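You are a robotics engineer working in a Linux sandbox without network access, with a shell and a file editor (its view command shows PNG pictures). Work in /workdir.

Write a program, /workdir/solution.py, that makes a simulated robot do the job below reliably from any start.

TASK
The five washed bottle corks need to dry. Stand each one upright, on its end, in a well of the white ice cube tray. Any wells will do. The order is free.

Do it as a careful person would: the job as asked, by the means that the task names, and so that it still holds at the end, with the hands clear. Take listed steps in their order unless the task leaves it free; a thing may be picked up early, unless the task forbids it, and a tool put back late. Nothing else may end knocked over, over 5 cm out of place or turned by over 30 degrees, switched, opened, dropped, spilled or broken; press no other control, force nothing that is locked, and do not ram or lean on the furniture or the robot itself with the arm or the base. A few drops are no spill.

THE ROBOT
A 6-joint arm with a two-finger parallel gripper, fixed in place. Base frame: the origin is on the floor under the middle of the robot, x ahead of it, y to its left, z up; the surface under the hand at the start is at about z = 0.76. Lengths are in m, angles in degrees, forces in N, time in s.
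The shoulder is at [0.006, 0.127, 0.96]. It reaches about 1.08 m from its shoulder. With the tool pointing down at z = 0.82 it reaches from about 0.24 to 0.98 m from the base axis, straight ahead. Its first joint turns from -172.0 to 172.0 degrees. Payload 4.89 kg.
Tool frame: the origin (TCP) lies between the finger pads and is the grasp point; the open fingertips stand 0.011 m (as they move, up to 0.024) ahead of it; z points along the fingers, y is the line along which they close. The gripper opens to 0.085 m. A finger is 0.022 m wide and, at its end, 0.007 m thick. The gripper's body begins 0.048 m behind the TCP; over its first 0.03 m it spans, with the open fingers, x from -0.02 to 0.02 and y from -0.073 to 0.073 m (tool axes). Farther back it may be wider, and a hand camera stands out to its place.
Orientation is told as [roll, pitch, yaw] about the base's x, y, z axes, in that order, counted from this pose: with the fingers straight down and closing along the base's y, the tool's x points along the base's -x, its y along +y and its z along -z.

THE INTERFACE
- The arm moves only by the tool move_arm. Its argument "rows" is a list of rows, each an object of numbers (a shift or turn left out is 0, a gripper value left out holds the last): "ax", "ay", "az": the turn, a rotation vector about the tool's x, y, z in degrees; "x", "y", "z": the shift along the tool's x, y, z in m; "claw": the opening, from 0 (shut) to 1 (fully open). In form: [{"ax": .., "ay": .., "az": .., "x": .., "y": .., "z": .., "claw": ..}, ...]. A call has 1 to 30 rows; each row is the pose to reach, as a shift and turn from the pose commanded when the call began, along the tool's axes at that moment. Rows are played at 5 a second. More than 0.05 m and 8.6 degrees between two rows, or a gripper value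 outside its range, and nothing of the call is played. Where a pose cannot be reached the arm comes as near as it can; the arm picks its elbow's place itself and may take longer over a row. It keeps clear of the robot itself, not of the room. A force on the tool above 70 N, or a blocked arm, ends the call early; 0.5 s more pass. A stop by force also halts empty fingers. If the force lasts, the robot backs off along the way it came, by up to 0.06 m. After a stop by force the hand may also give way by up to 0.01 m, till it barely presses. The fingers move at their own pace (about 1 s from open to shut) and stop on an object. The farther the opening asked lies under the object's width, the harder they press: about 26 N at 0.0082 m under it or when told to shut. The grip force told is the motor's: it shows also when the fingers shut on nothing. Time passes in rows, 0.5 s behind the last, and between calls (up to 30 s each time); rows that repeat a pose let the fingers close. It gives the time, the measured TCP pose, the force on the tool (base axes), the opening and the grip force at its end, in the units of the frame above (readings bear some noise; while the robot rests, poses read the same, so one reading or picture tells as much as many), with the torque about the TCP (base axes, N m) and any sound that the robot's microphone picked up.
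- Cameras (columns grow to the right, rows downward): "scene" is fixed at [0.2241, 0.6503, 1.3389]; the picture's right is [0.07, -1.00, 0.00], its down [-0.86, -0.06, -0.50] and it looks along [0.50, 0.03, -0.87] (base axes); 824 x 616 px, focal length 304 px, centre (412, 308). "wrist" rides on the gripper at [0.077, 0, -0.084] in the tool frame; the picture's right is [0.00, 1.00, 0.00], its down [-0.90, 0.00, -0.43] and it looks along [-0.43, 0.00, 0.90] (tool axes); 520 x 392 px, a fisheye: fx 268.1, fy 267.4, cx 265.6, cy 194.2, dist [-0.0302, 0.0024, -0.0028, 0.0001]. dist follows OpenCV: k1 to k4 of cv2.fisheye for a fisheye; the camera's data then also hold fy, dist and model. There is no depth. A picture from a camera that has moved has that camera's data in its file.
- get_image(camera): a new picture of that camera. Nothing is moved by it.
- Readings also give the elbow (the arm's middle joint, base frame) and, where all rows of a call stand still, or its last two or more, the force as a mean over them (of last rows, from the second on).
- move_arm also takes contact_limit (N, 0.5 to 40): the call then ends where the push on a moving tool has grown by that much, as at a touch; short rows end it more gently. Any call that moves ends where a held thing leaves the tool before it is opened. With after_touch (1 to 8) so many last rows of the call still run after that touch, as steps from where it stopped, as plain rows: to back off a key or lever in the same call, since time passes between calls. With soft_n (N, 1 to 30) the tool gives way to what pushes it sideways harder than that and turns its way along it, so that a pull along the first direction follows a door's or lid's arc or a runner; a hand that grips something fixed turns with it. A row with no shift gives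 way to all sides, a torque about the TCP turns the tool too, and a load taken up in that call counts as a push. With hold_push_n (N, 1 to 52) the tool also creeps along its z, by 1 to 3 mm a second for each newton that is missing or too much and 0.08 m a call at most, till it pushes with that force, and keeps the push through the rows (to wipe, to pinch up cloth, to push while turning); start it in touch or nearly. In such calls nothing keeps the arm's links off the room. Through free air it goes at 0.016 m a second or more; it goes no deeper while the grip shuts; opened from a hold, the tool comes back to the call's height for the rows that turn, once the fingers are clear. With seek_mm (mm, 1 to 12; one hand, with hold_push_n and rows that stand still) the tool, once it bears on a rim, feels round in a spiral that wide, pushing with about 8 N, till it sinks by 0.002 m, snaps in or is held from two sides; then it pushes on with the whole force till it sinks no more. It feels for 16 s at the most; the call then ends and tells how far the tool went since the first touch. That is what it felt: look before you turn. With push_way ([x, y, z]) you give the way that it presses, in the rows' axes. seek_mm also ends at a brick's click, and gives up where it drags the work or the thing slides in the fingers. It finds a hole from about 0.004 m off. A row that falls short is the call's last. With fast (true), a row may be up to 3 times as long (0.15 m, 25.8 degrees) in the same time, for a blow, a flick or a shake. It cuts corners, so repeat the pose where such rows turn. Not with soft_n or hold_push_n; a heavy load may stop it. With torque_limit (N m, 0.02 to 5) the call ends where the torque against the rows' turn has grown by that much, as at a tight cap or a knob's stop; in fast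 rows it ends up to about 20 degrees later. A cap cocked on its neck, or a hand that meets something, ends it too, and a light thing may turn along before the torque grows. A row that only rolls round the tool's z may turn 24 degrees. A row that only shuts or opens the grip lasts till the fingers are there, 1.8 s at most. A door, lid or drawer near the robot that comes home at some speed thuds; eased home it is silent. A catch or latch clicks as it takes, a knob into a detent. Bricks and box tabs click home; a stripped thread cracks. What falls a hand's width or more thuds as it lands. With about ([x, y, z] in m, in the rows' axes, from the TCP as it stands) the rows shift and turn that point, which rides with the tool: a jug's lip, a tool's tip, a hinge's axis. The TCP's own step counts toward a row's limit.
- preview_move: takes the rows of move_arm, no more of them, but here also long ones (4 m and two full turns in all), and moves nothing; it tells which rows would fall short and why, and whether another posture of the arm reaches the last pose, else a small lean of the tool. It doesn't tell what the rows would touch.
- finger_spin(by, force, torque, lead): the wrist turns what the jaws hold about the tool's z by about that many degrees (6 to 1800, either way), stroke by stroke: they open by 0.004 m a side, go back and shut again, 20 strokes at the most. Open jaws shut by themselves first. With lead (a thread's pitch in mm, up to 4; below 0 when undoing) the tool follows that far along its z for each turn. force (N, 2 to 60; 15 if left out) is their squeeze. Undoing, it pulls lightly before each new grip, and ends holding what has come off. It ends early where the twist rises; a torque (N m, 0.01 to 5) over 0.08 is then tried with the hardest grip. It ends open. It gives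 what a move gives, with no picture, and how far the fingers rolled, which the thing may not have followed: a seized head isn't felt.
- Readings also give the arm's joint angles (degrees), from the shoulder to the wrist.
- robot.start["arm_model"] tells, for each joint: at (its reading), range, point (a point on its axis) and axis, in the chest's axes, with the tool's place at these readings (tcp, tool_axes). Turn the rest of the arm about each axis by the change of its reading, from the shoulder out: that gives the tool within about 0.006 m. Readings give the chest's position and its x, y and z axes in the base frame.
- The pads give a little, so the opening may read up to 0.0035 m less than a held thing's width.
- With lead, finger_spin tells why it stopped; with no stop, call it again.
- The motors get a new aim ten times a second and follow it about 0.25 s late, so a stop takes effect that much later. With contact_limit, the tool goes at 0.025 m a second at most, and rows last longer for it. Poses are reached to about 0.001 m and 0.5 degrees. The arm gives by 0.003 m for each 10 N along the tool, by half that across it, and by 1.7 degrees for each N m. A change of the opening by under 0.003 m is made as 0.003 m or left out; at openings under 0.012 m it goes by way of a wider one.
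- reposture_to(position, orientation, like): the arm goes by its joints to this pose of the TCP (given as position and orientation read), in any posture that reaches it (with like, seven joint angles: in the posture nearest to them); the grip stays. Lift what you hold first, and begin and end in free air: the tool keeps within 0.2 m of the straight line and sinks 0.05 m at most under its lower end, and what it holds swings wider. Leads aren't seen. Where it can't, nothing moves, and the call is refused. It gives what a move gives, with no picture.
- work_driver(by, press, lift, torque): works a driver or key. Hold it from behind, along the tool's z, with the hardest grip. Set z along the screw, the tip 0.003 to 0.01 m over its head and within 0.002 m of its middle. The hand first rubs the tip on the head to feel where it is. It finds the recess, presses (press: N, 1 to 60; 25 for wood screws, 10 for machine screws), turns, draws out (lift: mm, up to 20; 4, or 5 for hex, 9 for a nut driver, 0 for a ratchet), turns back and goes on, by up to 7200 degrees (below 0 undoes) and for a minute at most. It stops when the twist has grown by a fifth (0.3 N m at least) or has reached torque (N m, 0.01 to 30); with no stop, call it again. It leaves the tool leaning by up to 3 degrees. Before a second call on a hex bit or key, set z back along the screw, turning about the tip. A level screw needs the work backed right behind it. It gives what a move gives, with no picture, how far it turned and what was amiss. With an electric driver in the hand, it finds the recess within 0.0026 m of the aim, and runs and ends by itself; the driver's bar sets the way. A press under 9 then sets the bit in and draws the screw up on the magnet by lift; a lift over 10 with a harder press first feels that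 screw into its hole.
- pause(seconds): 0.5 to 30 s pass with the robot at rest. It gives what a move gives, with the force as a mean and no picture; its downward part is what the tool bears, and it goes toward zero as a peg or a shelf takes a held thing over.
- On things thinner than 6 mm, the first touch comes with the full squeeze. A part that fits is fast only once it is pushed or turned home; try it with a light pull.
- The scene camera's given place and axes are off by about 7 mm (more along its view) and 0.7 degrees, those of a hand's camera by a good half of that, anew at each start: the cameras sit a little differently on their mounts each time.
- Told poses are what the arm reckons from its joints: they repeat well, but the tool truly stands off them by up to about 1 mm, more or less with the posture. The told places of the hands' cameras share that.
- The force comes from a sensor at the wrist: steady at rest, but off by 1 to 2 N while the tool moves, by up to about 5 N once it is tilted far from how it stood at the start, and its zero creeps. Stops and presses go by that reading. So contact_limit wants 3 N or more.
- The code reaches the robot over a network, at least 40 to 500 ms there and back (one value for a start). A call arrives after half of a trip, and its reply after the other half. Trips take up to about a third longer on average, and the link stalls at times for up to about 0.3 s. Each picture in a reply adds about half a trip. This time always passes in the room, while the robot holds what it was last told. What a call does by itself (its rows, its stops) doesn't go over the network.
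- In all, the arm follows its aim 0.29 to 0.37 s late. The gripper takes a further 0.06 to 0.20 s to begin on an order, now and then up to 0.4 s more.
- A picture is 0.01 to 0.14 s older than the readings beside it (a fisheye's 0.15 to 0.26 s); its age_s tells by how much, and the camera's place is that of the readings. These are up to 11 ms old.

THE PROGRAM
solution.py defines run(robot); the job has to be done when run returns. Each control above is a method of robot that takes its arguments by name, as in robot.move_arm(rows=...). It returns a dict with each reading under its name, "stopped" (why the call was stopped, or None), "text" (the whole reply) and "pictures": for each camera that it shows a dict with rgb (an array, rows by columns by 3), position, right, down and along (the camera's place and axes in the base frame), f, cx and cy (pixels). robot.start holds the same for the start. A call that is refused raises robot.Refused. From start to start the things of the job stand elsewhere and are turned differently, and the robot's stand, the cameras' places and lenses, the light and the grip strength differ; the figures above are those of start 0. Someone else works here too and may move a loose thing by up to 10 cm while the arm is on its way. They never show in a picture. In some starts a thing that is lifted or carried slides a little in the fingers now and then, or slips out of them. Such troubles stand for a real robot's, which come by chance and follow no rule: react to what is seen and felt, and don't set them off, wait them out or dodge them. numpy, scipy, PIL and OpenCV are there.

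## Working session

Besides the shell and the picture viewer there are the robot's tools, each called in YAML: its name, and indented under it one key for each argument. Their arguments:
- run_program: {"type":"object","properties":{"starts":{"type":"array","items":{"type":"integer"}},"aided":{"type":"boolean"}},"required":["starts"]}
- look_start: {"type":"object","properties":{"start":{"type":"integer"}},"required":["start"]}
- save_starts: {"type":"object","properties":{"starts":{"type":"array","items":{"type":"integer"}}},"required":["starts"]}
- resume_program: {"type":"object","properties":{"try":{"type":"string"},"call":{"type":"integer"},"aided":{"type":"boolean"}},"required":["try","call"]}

Start 0 reads:
time: 0.0
position: [0.5291, 0.346, 1.0206]
orientation: [0.2, 0.0, -0.1]
ft_force: [0.0, 0.0, 0.0]
torque: [0.0, 0.0, 0.0]
gripper_width: 0.0853
grip_force: 0.1
joint angles: [23.0, 12.4, 0.0, 94.3, 106.8, 89.8, 23.2]
elbow: [0.1409, 0.042, 1.3751]
chest position: [0.0001, -0.0002, 0.9599]
chest axes: [[1.0, -0.0002, 0.0], [0.0002, 1.0, 0.0], [0.0, 0.0, 1.0]]
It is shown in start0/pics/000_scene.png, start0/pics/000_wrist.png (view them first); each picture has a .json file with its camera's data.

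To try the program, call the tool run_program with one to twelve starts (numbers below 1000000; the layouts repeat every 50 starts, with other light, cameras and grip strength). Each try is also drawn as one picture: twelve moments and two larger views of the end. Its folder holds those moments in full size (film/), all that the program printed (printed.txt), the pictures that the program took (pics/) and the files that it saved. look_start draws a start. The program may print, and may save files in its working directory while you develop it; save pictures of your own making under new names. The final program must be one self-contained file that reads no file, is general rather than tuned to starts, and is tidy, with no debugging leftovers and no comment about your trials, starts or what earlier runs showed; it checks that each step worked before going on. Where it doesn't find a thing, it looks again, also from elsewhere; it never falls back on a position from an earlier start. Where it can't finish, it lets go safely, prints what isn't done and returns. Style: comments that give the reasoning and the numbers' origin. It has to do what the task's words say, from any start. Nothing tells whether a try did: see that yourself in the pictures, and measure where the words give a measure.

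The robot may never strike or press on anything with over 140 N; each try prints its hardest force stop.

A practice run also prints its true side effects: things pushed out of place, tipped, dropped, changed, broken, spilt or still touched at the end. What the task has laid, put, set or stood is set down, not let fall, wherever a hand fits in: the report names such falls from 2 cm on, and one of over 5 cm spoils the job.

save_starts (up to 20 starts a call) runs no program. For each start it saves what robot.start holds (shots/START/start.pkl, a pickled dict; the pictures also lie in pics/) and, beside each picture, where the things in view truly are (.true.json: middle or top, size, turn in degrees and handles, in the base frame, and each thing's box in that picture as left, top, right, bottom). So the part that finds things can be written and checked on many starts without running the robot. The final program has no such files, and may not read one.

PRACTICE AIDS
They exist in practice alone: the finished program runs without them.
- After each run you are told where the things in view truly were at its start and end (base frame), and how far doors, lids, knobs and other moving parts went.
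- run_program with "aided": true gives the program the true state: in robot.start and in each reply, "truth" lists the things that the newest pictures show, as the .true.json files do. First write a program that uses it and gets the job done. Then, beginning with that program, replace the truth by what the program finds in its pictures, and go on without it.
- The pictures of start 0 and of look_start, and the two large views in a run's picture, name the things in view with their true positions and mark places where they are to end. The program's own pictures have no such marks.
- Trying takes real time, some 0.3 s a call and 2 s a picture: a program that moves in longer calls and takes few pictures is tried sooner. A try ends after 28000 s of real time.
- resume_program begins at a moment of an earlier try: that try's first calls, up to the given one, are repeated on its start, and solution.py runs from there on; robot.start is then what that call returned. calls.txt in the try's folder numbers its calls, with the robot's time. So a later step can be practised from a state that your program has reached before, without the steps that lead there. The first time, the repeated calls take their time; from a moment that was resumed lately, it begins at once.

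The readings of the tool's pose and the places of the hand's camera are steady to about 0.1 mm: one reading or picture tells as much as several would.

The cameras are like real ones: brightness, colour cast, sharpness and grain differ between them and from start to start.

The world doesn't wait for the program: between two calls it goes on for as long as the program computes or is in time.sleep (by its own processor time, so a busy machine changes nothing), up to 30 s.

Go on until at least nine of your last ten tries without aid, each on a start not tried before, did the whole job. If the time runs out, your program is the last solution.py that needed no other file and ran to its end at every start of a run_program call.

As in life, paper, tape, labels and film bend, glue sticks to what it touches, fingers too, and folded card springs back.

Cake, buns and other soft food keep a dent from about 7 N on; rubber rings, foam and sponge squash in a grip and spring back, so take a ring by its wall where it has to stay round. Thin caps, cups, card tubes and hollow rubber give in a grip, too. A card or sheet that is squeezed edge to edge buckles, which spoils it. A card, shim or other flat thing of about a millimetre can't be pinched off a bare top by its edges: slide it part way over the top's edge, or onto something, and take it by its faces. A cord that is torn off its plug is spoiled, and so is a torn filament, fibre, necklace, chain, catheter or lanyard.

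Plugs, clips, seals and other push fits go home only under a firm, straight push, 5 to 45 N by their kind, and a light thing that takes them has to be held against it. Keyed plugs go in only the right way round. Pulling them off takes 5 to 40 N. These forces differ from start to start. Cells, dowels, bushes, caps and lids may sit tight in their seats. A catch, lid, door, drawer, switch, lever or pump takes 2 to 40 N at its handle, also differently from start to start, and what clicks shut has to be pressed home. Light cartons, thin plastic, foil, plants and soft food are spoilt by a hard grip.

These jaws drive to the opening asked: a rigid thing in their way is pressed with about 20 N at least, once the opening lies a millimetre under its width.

```bash
cd /workdir; ls -laR . | head -50; cat start0/pics/*.json; nproc; python3 -c "import cv2, scipy, numpy; print(cv2.__version__, scipy.__version__, numpy.__version__)"; pip list 2>/dev/null
```

```text
.:
total 16
drwxr-xr-x  4 agent agent 4096 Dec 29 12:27 .
drwxr-xr-x 22 root  root  4096 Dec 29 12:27 ..
drwxr-xr-x  2 agent agent 4096 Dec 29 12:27 pics
drwxr-xr-x  3 agent agent 4096 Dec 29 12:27 start0

./pics:
total 8
drwxr-xr-x 2 agent agent 4096 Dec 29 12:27 .
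drwxr-xr-x 4 agent agent 4096 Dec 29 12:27 ..

./start0:
total 12
drwxr-xr-x 3 agent agent 4096 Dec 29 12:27 .
drwxr-xr-x 4 agent agent 4096 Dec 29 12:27 ..
drwxr-xr-x 2 agent agent 4096 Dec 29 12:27 pics

./start0/pics:
total 1024
drwxr-xr-x 2 agent agent   4096 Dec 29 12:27 .
drwxr-xr-x 3 agent agent   4096 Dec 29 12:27 ..
-rw-r--r-- 1 agent agent    198 Jan  1  1970 000_scene.json
-rw-r--r-- 1 agent agent 749086 Jan  1  1970 000_scene.png
-rw-r--r-- 1 agent agent    272 Jan  1  1970 000_wrist.json
-rw-r--r-- 1 agent agent 282168 Jan  1  1970 000_wrist.png
{"position": [0.2241, 0.6503, 1.3389], "right": [0.0674, -0.9977, 0.0], "down": [-0.8636, -0.0583, -0.5008], "along": [0.4996, 0.0338, -0.8656], "f": 303.6, "cx": 412.0, "cy": 308.0, "age_s": 0.078}{"position": [0.4524, 0.3463, 1.1048], "right": [0.0025, 1.0, 0.0022], "down": [0.9032, -0.0032, 0.4291], "along": [0.4291, 0.0009, -0.9032], "f": 268.1, "cx": 265.6, "cy": 194.2, "fy": 267.4, "dist": [-0.0302, 0.0024, -0.0028, 0.0001], "model": "fisheye", "age_s": 0.233}2
4.12.0 1.16.1 2.3.5
```

View /workdir/start0/pics/000_scene.png

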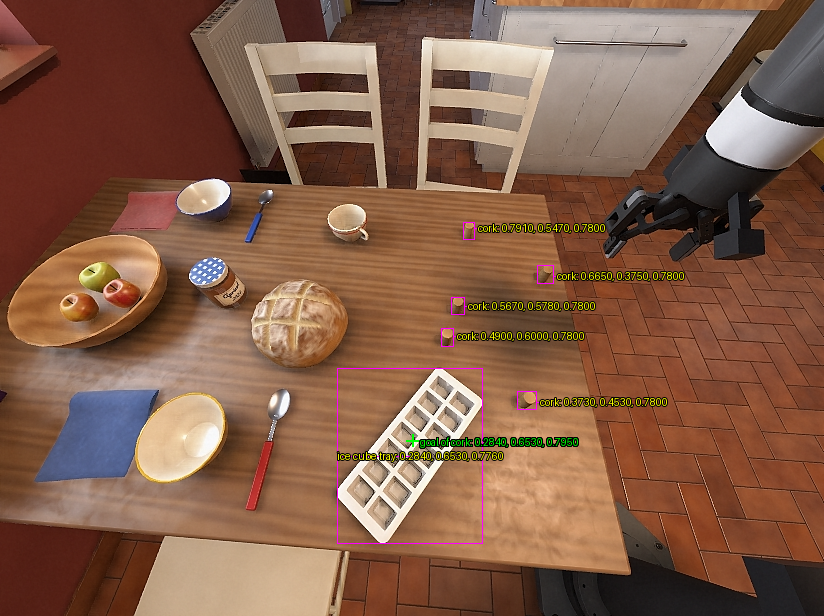

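View /workdir/start0/pics/000_wrist.png

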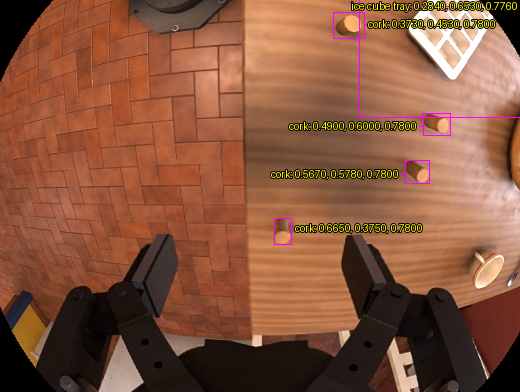

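save_starts:
  starts: [0,1,2,3,4,5,6,7,8,9,10,11,12,13,14,15,16,17,18,19]

```text
shots/0: start.pkl, pics/000_scene.true.json, pics/000_wrist.true.json
shots/1: start.pkl, pics/000_scene.true.json, pics/000_wrist.true.json
shots/2: start.pkl, pics/000_scene.true.json, pics/000_wrist.true.json
shots/3: start.pkl, pics/000_scene.true.json, pics/000_wrist.true.json
shots/4: start.pkl, pics/000_scene.true.json, pics/000_wrist.true.json
shots/5: start.pkl, pics/000_scene.true.json, pics/000_wrist.true.json
shots/6: start.pkl, pics/000_scene.true.json, pics/000_wrist.true.json
shots/7: start.pkl, pics/000_scene.true.json, pics/000_wrist.true.json
shots/8: start.pkl, pics/000_scene.true.json, pics/000_wrist.true.json
shots/9: start.pkl, pics/000_scene.true.json, pics/000_wrist.true.json
shots/10: start.pkl, pics/000_scene.true.json, pics/000_wrist.true.json
shots/11: start.pkl, pics/000_scene.true.json, pics/000_wrist.true.json
shots/12: start.pkl, pics/000_scene.true.json, pics/000_wrist.true.json
shots/13: start.pkl, pics/000_scene.true.json, pics/000_wrist.true.json
shots/14: start.pkl, pics/000_scene.true.json, pics/000_wrist.true.json
shots/15: start.pkl, pics/000_scene.true.json, pics/000_wrist.true.json
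shots/16: start.pkl, pics/000_scene.true.json, pics/000_wrist.true.json
shots/17: start.pkl, pics/000_scene.true.json, pics/000_wrist.true.json
shots/18: start.pkl, pics/000_scene.true.json, pics/000_wrist.true.json
shots/19: start.pkl, pics/000_scene.true.json, pics/000_wrist.true.json
```

```bash
cd /workdir; ls -R shots/0; cat shots/0/pics/000_scene.true.json; echo; python3 -c "
import pickle
d=pickle.load(open('shots/0/start.pkl','rb'))
for k,v in d.items():
    if k!='pictures': print(k, v)
for k,v in d['pictures'].items(): print(k, {a:(b if a!='rgb' else b.shape) for a,b in v.items()})
"
```

```text
shots/0:
pics
start.pkl

shots/0/pics:
000_scene.json
000_scene.png
000_scene.true.json
000_wrist.json
000_wrist.png
000_wrist.true.json
{"time_s": 0.0, "things": [{"name": "cork", "centre": [0.791, 0.547, 0.78], "size": [0.023, 0.022, 0.04], "yaw": -138.0, "tilt": 0, "foot_top_z": [0.76, 0.8], "box": [463, 222, 474, 239]}, {"name": "ice cube tray", "centre": [0.284, 0.653, 0.776], "size": [0.27, 0.105, 0.032], "yaw": -36.0, "tilt": 0, "foot_top_z": [0.76, 0.792], "box": [337, 368, 482, 543]}, {"name": "cork", "centre": [0.49, 0.6, 0.78], "size": [0.023, 0.022, 0.04], "yaw": 62.0, "tilt": 0, "foot_top_z": [0.76, 0.8], "box": [441, 328, 453, 346]}, {"name": "cork", "centre": [0.665, 0.375, 0.78], "size": [0.023, 0.022, 0.04], "yaw": -6.0, "tilt": 0, "foot_top_z": [0.76, 0.8], "box": [537, 265, 553, 283]}, {"name": "cork", "centre": [0.567, 0.578, 0.78], "size": [0.023, 0.022, 0.04], "yaw": -71.0, "tilt": 0, "foot_top_z": [0.76, 0.8], "box": [451, 297, 464, 314]}, {"name": "cork", "centre": [0.373, 0.453, 0.78], "size": [0.023, 0.022, 0.04], "yaw": 138.0, "tilt": 0, "foot_top_z": [0.76, 0.8], "box": [517, 391, 536, 409]}]}
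stopped None
text time: 0.0
position: [0.5291, 0.346, 1.0206]
orientation: [0.2, 0.0, -0.1]
ft_force: [0.0, 0.0, 0.0]
torque: [0.0, 0.0, 0.0]
gripper_width: 0.0853
grip_force: 0.1
joint angles: [23.0, 12.4, 0.0, 94.3, 106.8, 89.8, 23.2]
elbow: [0.1409, 0.042, 1.3751]
chest position: [0.0001, -0.0002, 0.9599]
chest axes: [[1.0, -0.0002, 0.0], [0.0002, 1.0, 0.0], [0.0, 0.0, 1.0]]
time 0.0
position [0.5291, 0.346, 1.0206]
orientation [0.2, 0.0, -0.1]
ft_force [0.0, 0.0, 0.0]
torque [0.0, 0.0, 0.0]
gripper_width 0.0853
grip_force 0.1
joint angles [23.0, 12.4, 0.0, 94.3, 106.8, 89.8, 23.2]
elbow [0.1409, 0.042, 1.3751]
chest position [0.0001, -0.0002, 0.9599]
chest axes [[1.0, -0.0002, 0.0], [0.0002, 1.0, 0.0], [0.0, 0.0, 1.0]]
arm_model {'at': [23.05, 12.38, 0.0, 94.33, 106.83, 89.81, 23.17], 'range': [[-170.0, 170.0], [-95.0, 112.0], [0.0, 0.0], [2.0, 164.0], [-66.0, 273.0], [-170.0, 170.0], [-175.0, 175.0]], 'point': [[0.06, 0.0, 0.0], [0.006, 0.127, 0.0], [0.006, 0.127, 0.0], [0.1411, 0.0421, 0.4151], [0.4866, 0.1891, 0.3024], [0.4368, 0.306, 0.3024], [0.5289, 0.3455, 0.2026]], 'axis': [[0.0, 0.0, 1.0], [-0.3915, 0.9202, 0.0], [0.0, 0.0, 0.0], [-0.3915, 0.9202, 0.0], [0.3915, -0.9202, 0.0], [-0.9202, -0.3915, -0.002], [0.0006, 0.0038, -1.0]], 'slides': [False, False, False, False, False, False, False], 'tcp': [0.529, 0.346, 0.0605], 'tool_axes': [[-1.0, 0.0021, -0.0006], [0.0021, 1.0, 0.0038], [0.0006, 0.0038, -1.0]]}
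scene {'position': array([0.2241, 0.6503, 1.3389]), 'right': array([ 0.0674, -0.9977,  0.    ]), 'down': array([-0.8636, -0.0583, -0.5008]), 'along': array([ 0.4996,  0.0338, -0.8656]), 'f': 303.6, 'cx': 412.0, 'cy': 308.0, 'age_s': 0.078, 'rgb': (616, 824, 3)}
wrist {'position': array([0.4524, 0.3463, 1.1048]), 'right': array([0.0025, 1.    , 0.0022]), 'down': array([ 0.9032, -0.0032,  0.4291]), 'along': array([ 4.291e-01,  9.000e-04, -9.032e-01]), 'f': 268.1, 'cx': 265.6, 'cy': 194.2, 'fy': 267.4, 'dist': array([-0.0302,  0.0024, -0.0028,  0.0001]), 'model': 'fisheye', 'age_s': 0.233, 'rgb': (392, 520, 3)}
```

```bash
cd /workdir; mkdir -p my; python3 -c "
import pickle, json, numpy as np, cv2
ims=[];ws=[]
for s in range(20):
    d=pickle.load(open(f'shots/{s}/start.pkl','rb'))
    t=json.load(open(f'shots/{s}/pics/000_scene.true.json'))
    print(s, d['position'], d['orientation'], d['joint angles'], 'cam', d['pictures']['scene']['position'], d['pictures']['scene']['along'], d['pictures']['scene']['f'], d['pictures']['scene']['rgb'].shape, d['chest position'])
    for x in t['things']: print('    ', x['name'], x['centre'], x['size'], x['yaw'], x['tilt'], x['foot_top_z'])
    im=d['pictures']['scene']['rgb'][...,::-1].copy(); cv2.putText(im,str(s),(10,40),0,1.2,(0,255,255),2); ims.append(im)
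    im=d['pictures']['wrist']['rgb'][...,::-1].copy(); cv2.putText(im,str(s),(10,40),0,1.2,(0,255,255),2); ws.append(im)
for k in range(5):
    a=ims[k*4:k*4+4]
    cv2.imwrite(f'my/scenes{k}.png', np.vstack([np.hstack(a[:2]),np.hstack(a[2:])]))
cv2.imwrite('my/wrists.png', np.vstack([np.hstack(ws[i*4:i*4+4]) for i in range(5)]))
"
```

```text
0 [0.5291, 0.346, 1.0206] [0.2, 0.0, -0.1] [23.0, 12.4, 0.0, 94.3, 106.8, 89.8, 23.2] cam [0.2241 0.6503 1.3389] [ 0.4996  0.0338 -0.8656] 303.6 (616, 824, 3) [0.0001, -0.0002, 0.9599]
     cork [0.791, 0.547, 0.78] [0.023, 0.022, 0.04] -138.0 0 [0.76, 0.8]
     ice cube tray [0.284, 0.653, 0.776] [0.27, 0.105, 0.032] -36.0 0 [0.76, 0.792]
     cork [0.49, 0.6, 0.78] [0.023, 0.022, 0.04] 62.0 0 [0.76, 0.8]
     cork [0.665, 0.375, 0.78] [0.023, 0.022, 0.04] -6.0 0 [0.76, 0.8]
     cork [0.567, 0.578, 0.78] [0.023, 0.022, 0.04] -71.0 0 [0.76, 0.8]
     cork [0.373, 0.453, 0.78] [0.023, 0.022, 0.04] 138.0 0 [0.76, 0.8]
1 [0.3678, 0.5137, 1.0606] [0.0, 0.0, 0.0] [46.2, 13.3, 0.0, 87.2, 100.5, 90.0, 46.2] cam [0.0546 0.648  1.3395] [ 0.5624 -0.2428 -0.7904] 363.3 (616, 824, 3) [-0.0001, -0.0001, 0.9599]
     cork [0.824, 0.643, 0.78] [0.023, 0.022, 0.04] 67.0 0 [0.76, 0.8]
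     ice cube tray [0.348, 0.625, 0.776] [0.27, 0.105, 0.032] -153.0 0 [0.76, 0.792]
     cork [0.623, 0.369, 0.78] [0.023, 0.022, 0.04] 92.0 0 [0.76, 0.8]
     cork [0.538, 0.377, 0.78] [0.023, 0.022, 0.04] 96.0 0 [0.76, 0.8]
     cork [0.368, 0.329, 0.78] [0.023, 0.022, 0.04] -118.0 0 [0.76, 0.8]
     cork [0.586, 0.498, 0.78] [0.023, 0.022, 0.04] 117.0 0 [0.76, 0.8]
     round loaf [0.5, 0.85, 0.812] [0.189, 0.19, 0.104] -90.0 0 [0.76, 0.864]
2 [0.5473, 0.1188, 1.0255] [0.0, 0.0, 0.0] [-1.8, 1.3, 0.0, 106.1, 107.4, 90.0, -1.8] cam [0.223  0.501  1.4984] [ 0.3614  0.1206 -0.9246] 331.1 (616, 824, 3) [-0.0002, 0.0001, 0.96]
     cork [0.776, 0.65, 0.78] [0.023, 0.022, 0.04] -12.0 0 [0.76, 0.8]
     ice cube tray [0.534, 0.506, 0.776] [0.27, 0.105, 0.032] -109.0 0 [0.76, 0.792]
     cork [0.701, 0.594, 0.78] [0.023, 0.022, 0.04] 91.0 0 [0.76, 0.8]
     cork [0.339, 0.495, 0.78] [0.023, 0.022, 0.04] -53.0 0 [0.76, 0.8]
     cork [0.396, 0.418, 0.78] [0.023, 0.022, 0.04] 81.0 0 [0.76, 0.8]
     cork [0.206, 0.687, 0.78] [0.023, 0.022, 0.04] 158.0 0 [0.76, 0.8]
3 [0.531, 0.2124, 1.0005] [0.0, 0.0, -0.2] [9.3, 4.5, 0.0, 106.6, 111.2, 90.0, 9.4] cam [0.0543 0.5022 1.4993] [ 0.5189  0.2692 -0.8113] 375.5 (616, 824, 3) [0.0, 0.0001, 0.96]
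     cork [0.783, 0.34, 0.78] [0.023, 0.022, 0.04] 102.0 0 [0.76, 0.8]
     ice cube tray [0.525, 0.636, 0.776] [0.27, 0.105, 0.032] 177.0 0 [0.76, 0.792]
     cork [0.745, 0.648, 0.78] [0.023, 0.022, 0.04] -49.0 0 [0.76, 0.8]
     cork [0.443, 0.356, 0.78] [0.023, 0.022, 0.04] -119.0 0 [0.76, 0.8]
     cork [0.354, 0.612, 0.78] [0.023, 0.022, 0.04] 63.0 0 [0.76, 0.8]
     cork [0.63, 0.501, 0.78] [0.023, 0.022, 0.04] -23.0 0 [0.76, 0.8]
4 [0.0689, 0.5211, 1.0109] [0.0, 0.0, 0.0] [74.1, 4.6, 0.0, 104.9, 109.5, 90.0, 74.2] cam [0.3986 0.6485 1.4981] [-0.1658 -0.1867 -0.9683] 340.0 (616, 824, 3) [-0.0001, -0.0001, 0.9599]
     cork [0.946, 0.421, 0.78] [0.023, 0.022, 0.04] 6.0 0 [0.76, 0.8]
     ice cube tray [0.321, 0.67, 0.776] [0.27, 0.105, 0.032] 162.0 0 [0.76, 0.792]
     cork [0.512, 0.655, 0.78] [0.023, 0.022, 0.04] 9.0 0 [0.76, 0.8]
     cork [0.472, 0.427, 0.78] [0.023, 0.022, 0.04] -51.0 0 [0.76, 0.8]
     cork [0.548, 0.71, 0.78] [0.023, 0.022, 0.04] -33.0 0 [0.76, 0.8]
     cork [0.496, 0.569, 0.78] [0.023, 0.022, 0.04] 136.0 0 [0.76, 0.8]
5 [0.0872, 0.577, 1.0827] [0.0, 0.0, -0.1] [73.9, 10.0, 0.0, 87.9, 97.9, 90.0, 74.0] cam [ 0.2201 -0.4929  1.342 ] [ 0.0056  0.8704 -0.4924] 426.0 (616, 824, 3) [0.0001, -0.0, 0.96]
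     cork [0.683, 0.556, 0.78] [0.023, 0.022, 0.04] -104.0 0 [0.76, 0.8]
     ice cube tray [0.425, 0.69, 0.776] [0.27, 0.105, 0.032] -3.0 0 [0.76, 0.792]
     cork [0.843, 0.508, 0.78] [0.023, 0.022, 0.04] 87.0 0 [0.76, 0.8]
     cork [0.535, 0.53, 0.78] [0.023, 0.022, 0.04] -39.0 0 [0.76, 0.8]
     cork [0.193, 0.391, 0.78] [0.023, 0.022, 0.04] 10.0 0 [0.76, 0.8]
     cork [0.194, 0.567, 0.78] [0.023, 0.022, 0.04] -99.0 0 [0.76, 0.8]
6 [0.5657, 0.0451, 1.003] [0.0, 0.0, 0.0] [-10.2, 3.1, 0.0, 107.7, 110.8, 90.0, -10.2] cam [0.0547 0.4991 1.4993] [ 0.5675 -0.1176 -0.8149] 409.4 (616, 824, 3) [-0.0, -0.0001, 0.96]
     cork [0.667, 0.521, 0.78] [0.023, 0.022, 0.04] 108.0 0 [0.76, 0.8]
     ice cube tray [0.407, 0.602, 0.776] [0.27, 0.105, 0.032] -176.0 0 [0.76, 0.792]
     cork [0.475, 0.385, 0.78] [0.023, 0.022, 0.04] -89.0 0 [0.76, 0.8]
     cork [0.67, 0.39, 0.78] [0.023, 0.022, 0.04] 34.0 0 [0.76, 0.8]
     cork [0.588, 0.518, 0.78] [0.023, 0.022, 0.04] -16.0 0 [0.76, 0.8]
     cork [0.408, 0.486, 0.78] [0.023, 0.022, 0.04] -58.0 0 [0.76, 0.8]
7 [0.5471, 0.3083, 1.0089] [0.0, -0.1, 0.0] [18.9, 12.0, 0.0, 96.5, 108.6, 90.0, 18.9] cam [ 0.224  -0.6438  1.3426] [ 0.4807  0.7695 -0.4204] 383.5 (616, 824, 3) [-0.0, 0.0001, 0.96]
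     cork [0.933, 0.338, 0.78] [0.023, 0.022, 0.04] -110.0 0 [0.76, 0.8]
     ice cube tray [0.584, 0.659, 0.776] [0.27, 0.105, 0.032] -167.0 0 [0.76, 0.792]
     cork [0.844, 0.505, 0.78] [0.023, 0.022, 0.04] 44.0 0 [0.76, 0.8]
     cork [0.75, 0.378, 0.78] [0.023, 0.022, 0.04] 178.0 0 [0.76, 0.8]
     cork [0.548, 0.416, 0.78] [0.023, 0.022, 0.04] -39.0 0 [0.76, 0.8]
     cork [0.244, 0.606, 0.78] [0.023, 0.022, 0.04] -33.0 0 [0.76, 0.8]
8 [0.5472, 0.1211, 1.0732] [-0.1, -0.1, 0.0] [-1.5, -0.3, 0.0, 100.6, 100.4, 90.1, -1.5] cam [0.222  0.4966 1.4988] [ 0.2489 -0.4174 -0.874 ] 309.4 (616, 824, 3) [-0.0002, -0.0001, 0.9599]
     cork [0.904, 0.452, 0.78] [0.023, 0.022, 0.04] 63.0 0 [0.76, 0.8]
     ice cube tray [0.528, 0.548, 0.776] [0.27, 0.105, 0.032] 9.0 0 [0.76, 0.792]
     cork [0.621, 0.284, 0.78] [0.023, 0.022, 0.04] -65.0 0 [0.76, 0.8]
     cork [0.519, 0.313, 0.78] [0.023, 0.022, 0.04] -167.0 0 [0.76, 0.8]
     cork [0.321, 0.548, 0.78] [0.023, 0.022, 0.04] -15.0 0 [0.76, 0.8]
     cork [0.269, 0.588, 0.78] [0.023, 0.022, 0.04] 82.0 0 [0.76, 0.8]
9 [0.3886, 0.241, 1.0416] [0.0, 0.0, 0.0] [17.1, -13.1, 0.0, 116.4, 103.2, 90.0, 17.1] cam [ 0.2228 -0.6426  1.344 ] [ 0.3331  0.9116 -0.241 ] 313.1 (616, 824, 3) [0.0001, -0.0, 0.96]
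     cork [0.638, 0.41, 0.78] [0.023, 0.022, 0.04] 23.0 0 [0.76, 0.8]
     ice cube tray [0.728, 0.521, 0.776] [0.27, 0.105, 0.032] 13.0 0 [0.76, 0.792]
     cork [0.647, 0.323, 0.78] [0.023, 0.022, 0.04] -54.0 0 [0.76, 0.8]
     cork [0.464, 0.313, 0.78] [0.023, 0.022, 0.04] 149.0 0 [0.76, 0.8]
     cork [0.456, 0.461, 0.78] [0.023, 0.022, 0.04] 175.0 0 [0.76, 0.8]
     cork [0.316, 0.327, 0.78] [0.023, 0.022, 0.04] 118.0 0 [0.76, 0.8]
10 [0.5602, 0.0216, 1.0669] [0.0, 0.0, 0.0] [-13.0, -0.3, 0.0, 101.5, 101.2, 90.0, -13.0] cam [0.0543 0.4965 1.3399] [ 0.5229 -0.4257 -0.7385] 308.9 (616, 824, 3) [0.0001, -0.0002, 0.9599]
     cork [0.893, 0.288, 0.78] [0.023, 0.022, 0.04] -31.0 0 [0.76, 0.8]
     ice cube tray [0.484, 0.597, 0.776] [0.27, 0.105, 0.032] 8.0 0 [0.76, 0.792]
     cork [0.733, 0.34, 0.78] [0.023, 0.022, 0.04] 118.0 0 [0.76, 0.8]
     cork [0.67, 0.588, 0.78] [0.023, 0.022, 0.04] -136.0 0 [0.76, 0.8]
     cork [0.49, 0.469, 0.78] [0.023, 0.022, 0.04] -137.0 0 [0.76, 0.8]
     cork [0.478, 0.261, 0.78] [0.023, 0.022, 0.04] -90.0 0 [0.76, 0.8]
11 [0.1455, 0.4439, 0.998] [0.0, 0.0, 0.1] [61.9, -4.4, 0.0, 115.9, 111.5, 90.0, 61.8] cam [ 0.0538 -0.6361  1.341 ] [ 0.2484  0.9114 -0.3282] 343.1 (616, 824, 3) [-0.0001, 0.0001, 0.96]
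     cork [0.713, 0.625, 0.78] [0.023, 0.022, 0.04] 170.0 0 [0.76, 0.8]
     ice cube tray [0.309, 0.652, 0.776] [0.27, 0.105, 0.032] 1.0 0 [0.76, 0.792]
     cork [0.604, 0.508, 0.78] [0.023, 0.022, 0.04] -14.0 0 [0.76, 0.8]
     cork [0.562, 0.686, 0.78] [0.023, 0.022, 0.04] -76.0 0 [0.76, 0.8]
     cork [0.672, 0.402, 0.78] [0.023, 0.022, 0.04] -7.0 0 [0.76, 0.8]
     cork [0.192, 0.484, 0.78] [0.023, 0.022, 0.04] -112.0 0 [0.76, 0.8]
12 [0.3905, 0.3534, 1.0359] [0.0, -0.1, 0.0] [30.9, -1.7, 0.0, 107.5, 105.9, 90.0, 30.9] cam [0.0537 0.6465 1.3396] [ 0.4472 -0.4234 -0.7879] 374.2 (616, 824, 3) [0.0, -0.0, 0.9601]
     cork [0.596, 0.503, 0.78] [0.023, 0.022, 0.04] -142.0 0 [0.76, 0.8]
     ice cube tray [0.365, 0.634, 0.776] [0.27, 0.105, 0.032] 165.0 0 [0.76, 0.792]
     cork [0.746, 0.471, 0.78] [0.023, 0.022, 0.04] -119.0 0 [0.76, 0.8]
     cork [0.658, 0.457, 0.78] [0.023, 0.022, 0.04] 57.0 0 [0.76, 0.8]
     cork [0.56, 0.459, 0.78] [0.023, 0.022, 0.04] -4.0 0 [0.76, 0.8]
     cork [0.354, 0.355, 0.78] [0.023, 0.022, 0.04] 179.0 0 [0.76, 0.8]
13 [0.4203, 0.4057, 1.0408] [0.0, 0.0, 0.0] [34.1, 6.3, 0.0, 98.4, 104.7, 90.0, 34.1] cam [ 0.0516 -0.4944  1.5003] [ 0.1966  0.693  -0.6936] 323.2 (616, 824, 3) [0.0002, 0.0, 0.96]
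     cork [0.694, 0.328, 0.78] [0.023, 0.022, 0.04] -177.0 0 [0.76, 0.8]
     ice cube tray [0.555, 0.445, 0.776] [0.27, 0.105, 0.032] 67.0 0 [0.76, 0.792]
     cork [0.843, 0.542, 0.78] [0.023, 0.022, 0.04] 118.0 0 [0.76, 0.8]
     cork [0.729, 0.576, 0.78] [0.023, 0.022, 0.04] -28.0 0 [0.76, 0.8]
     cork [0.427, 0.506, 0.78] [0.023, 0.022, 0.04] -179.0 0 [0.76, 0.8]
     cork [0.416, 0.688, 0.78] [0.023, 0.022, 0.04] 105.0 0 [0.76, 0.8]
14 [0.3255, 0.299, 0.9842] [-0.1, -0.1, 0.0] [28.9, -11.6, 0.0, 124.1, 112.6, 90.1, 28.9] cam [0.0544 0.4988 1.4993] [ 0.5485 -0.1482 -0.8229] 390.6 (616, 824, 3) [0.0001, 0.0001, 0.9601]
     cork [0.947, 0.477, 0.78] [0.023, 0.022, 0.04] -114.0 0 [0.76, 0.8]
     ice cube tray [0.417, 0.618, 0.776] [0.27, 0.105, 0.032] -178.0 0 [0.76, 0.792]
     cork [0.738, 0.577, 0.78] [0.023, 0.022, 0.04] -149.0 0 [0.76, 0.8]
     cork [0.789, 0.278, 0.78] [0.023, 0.022, 0.04] 78.0 0 [0.76, 0.8]
     cork [0.453, 0.45, 0.78] [0.023, 0.022, 0.04] -49.0 0 [0.76, 0.8]
     cork [0.443, 0.345, 0.78] [0.023, 0.022, 0.04] 19.0 0 [0.76, 0.8]
15 [0.2457, 0.3592, 1.027] [0.0, 0.0, 0.0] [43.3, -13.1, 0.0, 118.6, 105.6, 90.0, 43.3] cam [0.0559 0.6491 1.5004] [ 0.7232 -0.1155 -0.681 ] 361.7 (616, 824, 3) [0.0001, -0.0001, 0.9601]
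     cork [0.876, 0.351, 0.78] [0.023, 0.022, 0.04] 158.0 0 [0.76, 0.8]
     ice cube tray [0.661, 0.553, 0.776] [0.27, 0.105, 0.032] 172.0 0 [0.76, 0.792]
     cork [0.522, 0.441, 0.78] [0.023, 0.022, 0.04] 9.0 0 [0.76, 0.8]
     cork [0.662, 0.344, 0.78] [0.023, 0.022, 0.04] -78.0 0 [0.76, 0.8]
     cork [0.382, 0.587, 0.78] [0.023, 0.022, 0.04] 118.0 0 [0.76, 0.8]
     cork [0.374, 0.537, 0.78] [0.023, 0.022, 0.04] 104.0 0 [0.76, 0.8]
16 [-0.0111, 0.5393, 0.9977] [0.0, -0.1, 0.1] [83.3, 8.3, 0.0, 102.7, 111.1, 90.1, 83.2] cam [ 0.2203 -0.6433  1.3414] [ 0.0345  0.8188 -0.5731] 393.1 (616, 824, 3) [-0.0002, 0.0, 0.9603]
     cork [0.832, 0.639, 0.78] [0.023, 0.022, 0.04] -73.0 0 [0.76, 0.8]
     ice cube tray [0.626, 0.572, 0.776] [0.27, 0.105, 0.032] -168.0 0 [0.76, 0.792]
     cork [0.797, 0.343, 0.78] [0.023, 0.022, 0.04] -103.0 0 [0.76, 0.8]
     cork [0.306, 0.474, 0.78] [0.023, 0.022, 0.04] -180.0 0 [0.76, 0.8]
     cork [0.265, 0.59, 0.78] [0.023, 0.022, 0.04] 10.0 0 [0.76, 0.8]
     cork [0.164, 0.652, 0.78] [0.023, 0.022, 0.04] -36.0 0 [0.76, 0.8]
17 [0.2065, -0.4252, 1.0807] [-0.1, 0.0, 0.0] [-88.3, -7.9, 0.0, 106.5, 98.6, 90.0, -88.3] cam [ 0.0531 -0.6464  1.3393] [ 0.3705  0.4438 -0.816 ] 353.5 (616, 824, 3) [-0.0, -0.0001, 0.96]
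     cork [0.713, -0.559, 0.78] [0.023, 0.022, 0.04] 29.0 0 [0.76, 0.8]
     ice cube tray [0.905, -0.26, 0.776] [0.27, 0.105, 0.032] -130.0 0 [0.76, 0.792]
     cork [0.706, -0.313, 0.78] [0.023, 0.022, 0.04] -47.0 0 [0.76, 0.8]
     cork [0.551, -0.254, 0.78] [0.023, 0.022, 0.04] 128.0 0 [0.76, 0.8]
     cork [0.696, -0.115, 0.78] [0.023, 0.022, 0.04] 49.0 0 [0.76, 0.8]
     cork [0.786, -0.086, 0.78] [0.023, 0.022, 0.04] -177.0 0 [0.76, 0.8]
18 [0.471, 0.442, 1.0] [0.0, 0.0, 0.0] [34.3, 16.1, 0.0, 92.8, 108.8, 90.0, 34.3] cam [ 0.22   -0.4942  1.3403] [ 0.0055  0.7083 -0.7058] 347.7 (616, 824, 3) [-0.0, -0.0, 0.9598]
     cork [0.776, 0.336, 0.78] [0.023, 0.022, 0.04] -168.0 0 [0.76, 0.8]
     ice cube tray [0.368, 0.605, 0.776] [0.27, 0.105, 0.032] -168.0 0 [0.76, 0.792]
     cork [0.809, 0.543, 0.78] [0.023, 0.022, 0.04] -1.0 0 [0.76, 0.8]
     cork [0.602, 0.451, 0.78] [0.023, 0.022, 0.04] 106.0 0 [0.76, 0.8]
     cork [0.47, 0.478, 0.78] [0.023, 0.022, 0.04] -130.0 0 [0.76, 0.8]
     cork [0.201, 0.419, 0.78] [0.023, 0.022, 0.04] -81.0 0 [0.76, 0.8]
19 [0.3744, 0.3063, 1.0423] [0.0, 0.0, 0.0] [26.5, -8.4, 0.0, 112.6, 104.1, 90.0, 26.4] cam [ 0.2219 -0.6426  1.3429] [ 0.2215  0.8978 -0.3807] 334.1 (616, 824, 3) [-0.0, 0.0, 0.9601]
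     cork [0.879, 0.419, 0.78] [0.023, 0.022, 0.04] -2.0 0 [0.76, 0.8]
     ice cube tray [0.547, 0.673, 0.776] [0.27, 0.105, 0.032] -178.0 0 [0.76, 0.792]
     cork [0.46, 0.391, 0.78] [0.023, 0.022, 0.04] 128.0 0 [0.76, 0.8]
     cork [0.547, 0.532, 0.78] [0.023, 0.022, 0.04] 144.0 0 [0.76, 0.8]
     cork [0.438, 0.548, 0.78] [0.023, 0.022, 0.04] 37.0 0 [0.76, 0.8]
     cork [0.296, 0.718, 0.78] [0.023, 0.022, 0.04] 41.0 0 [0.76, 0.8]
```

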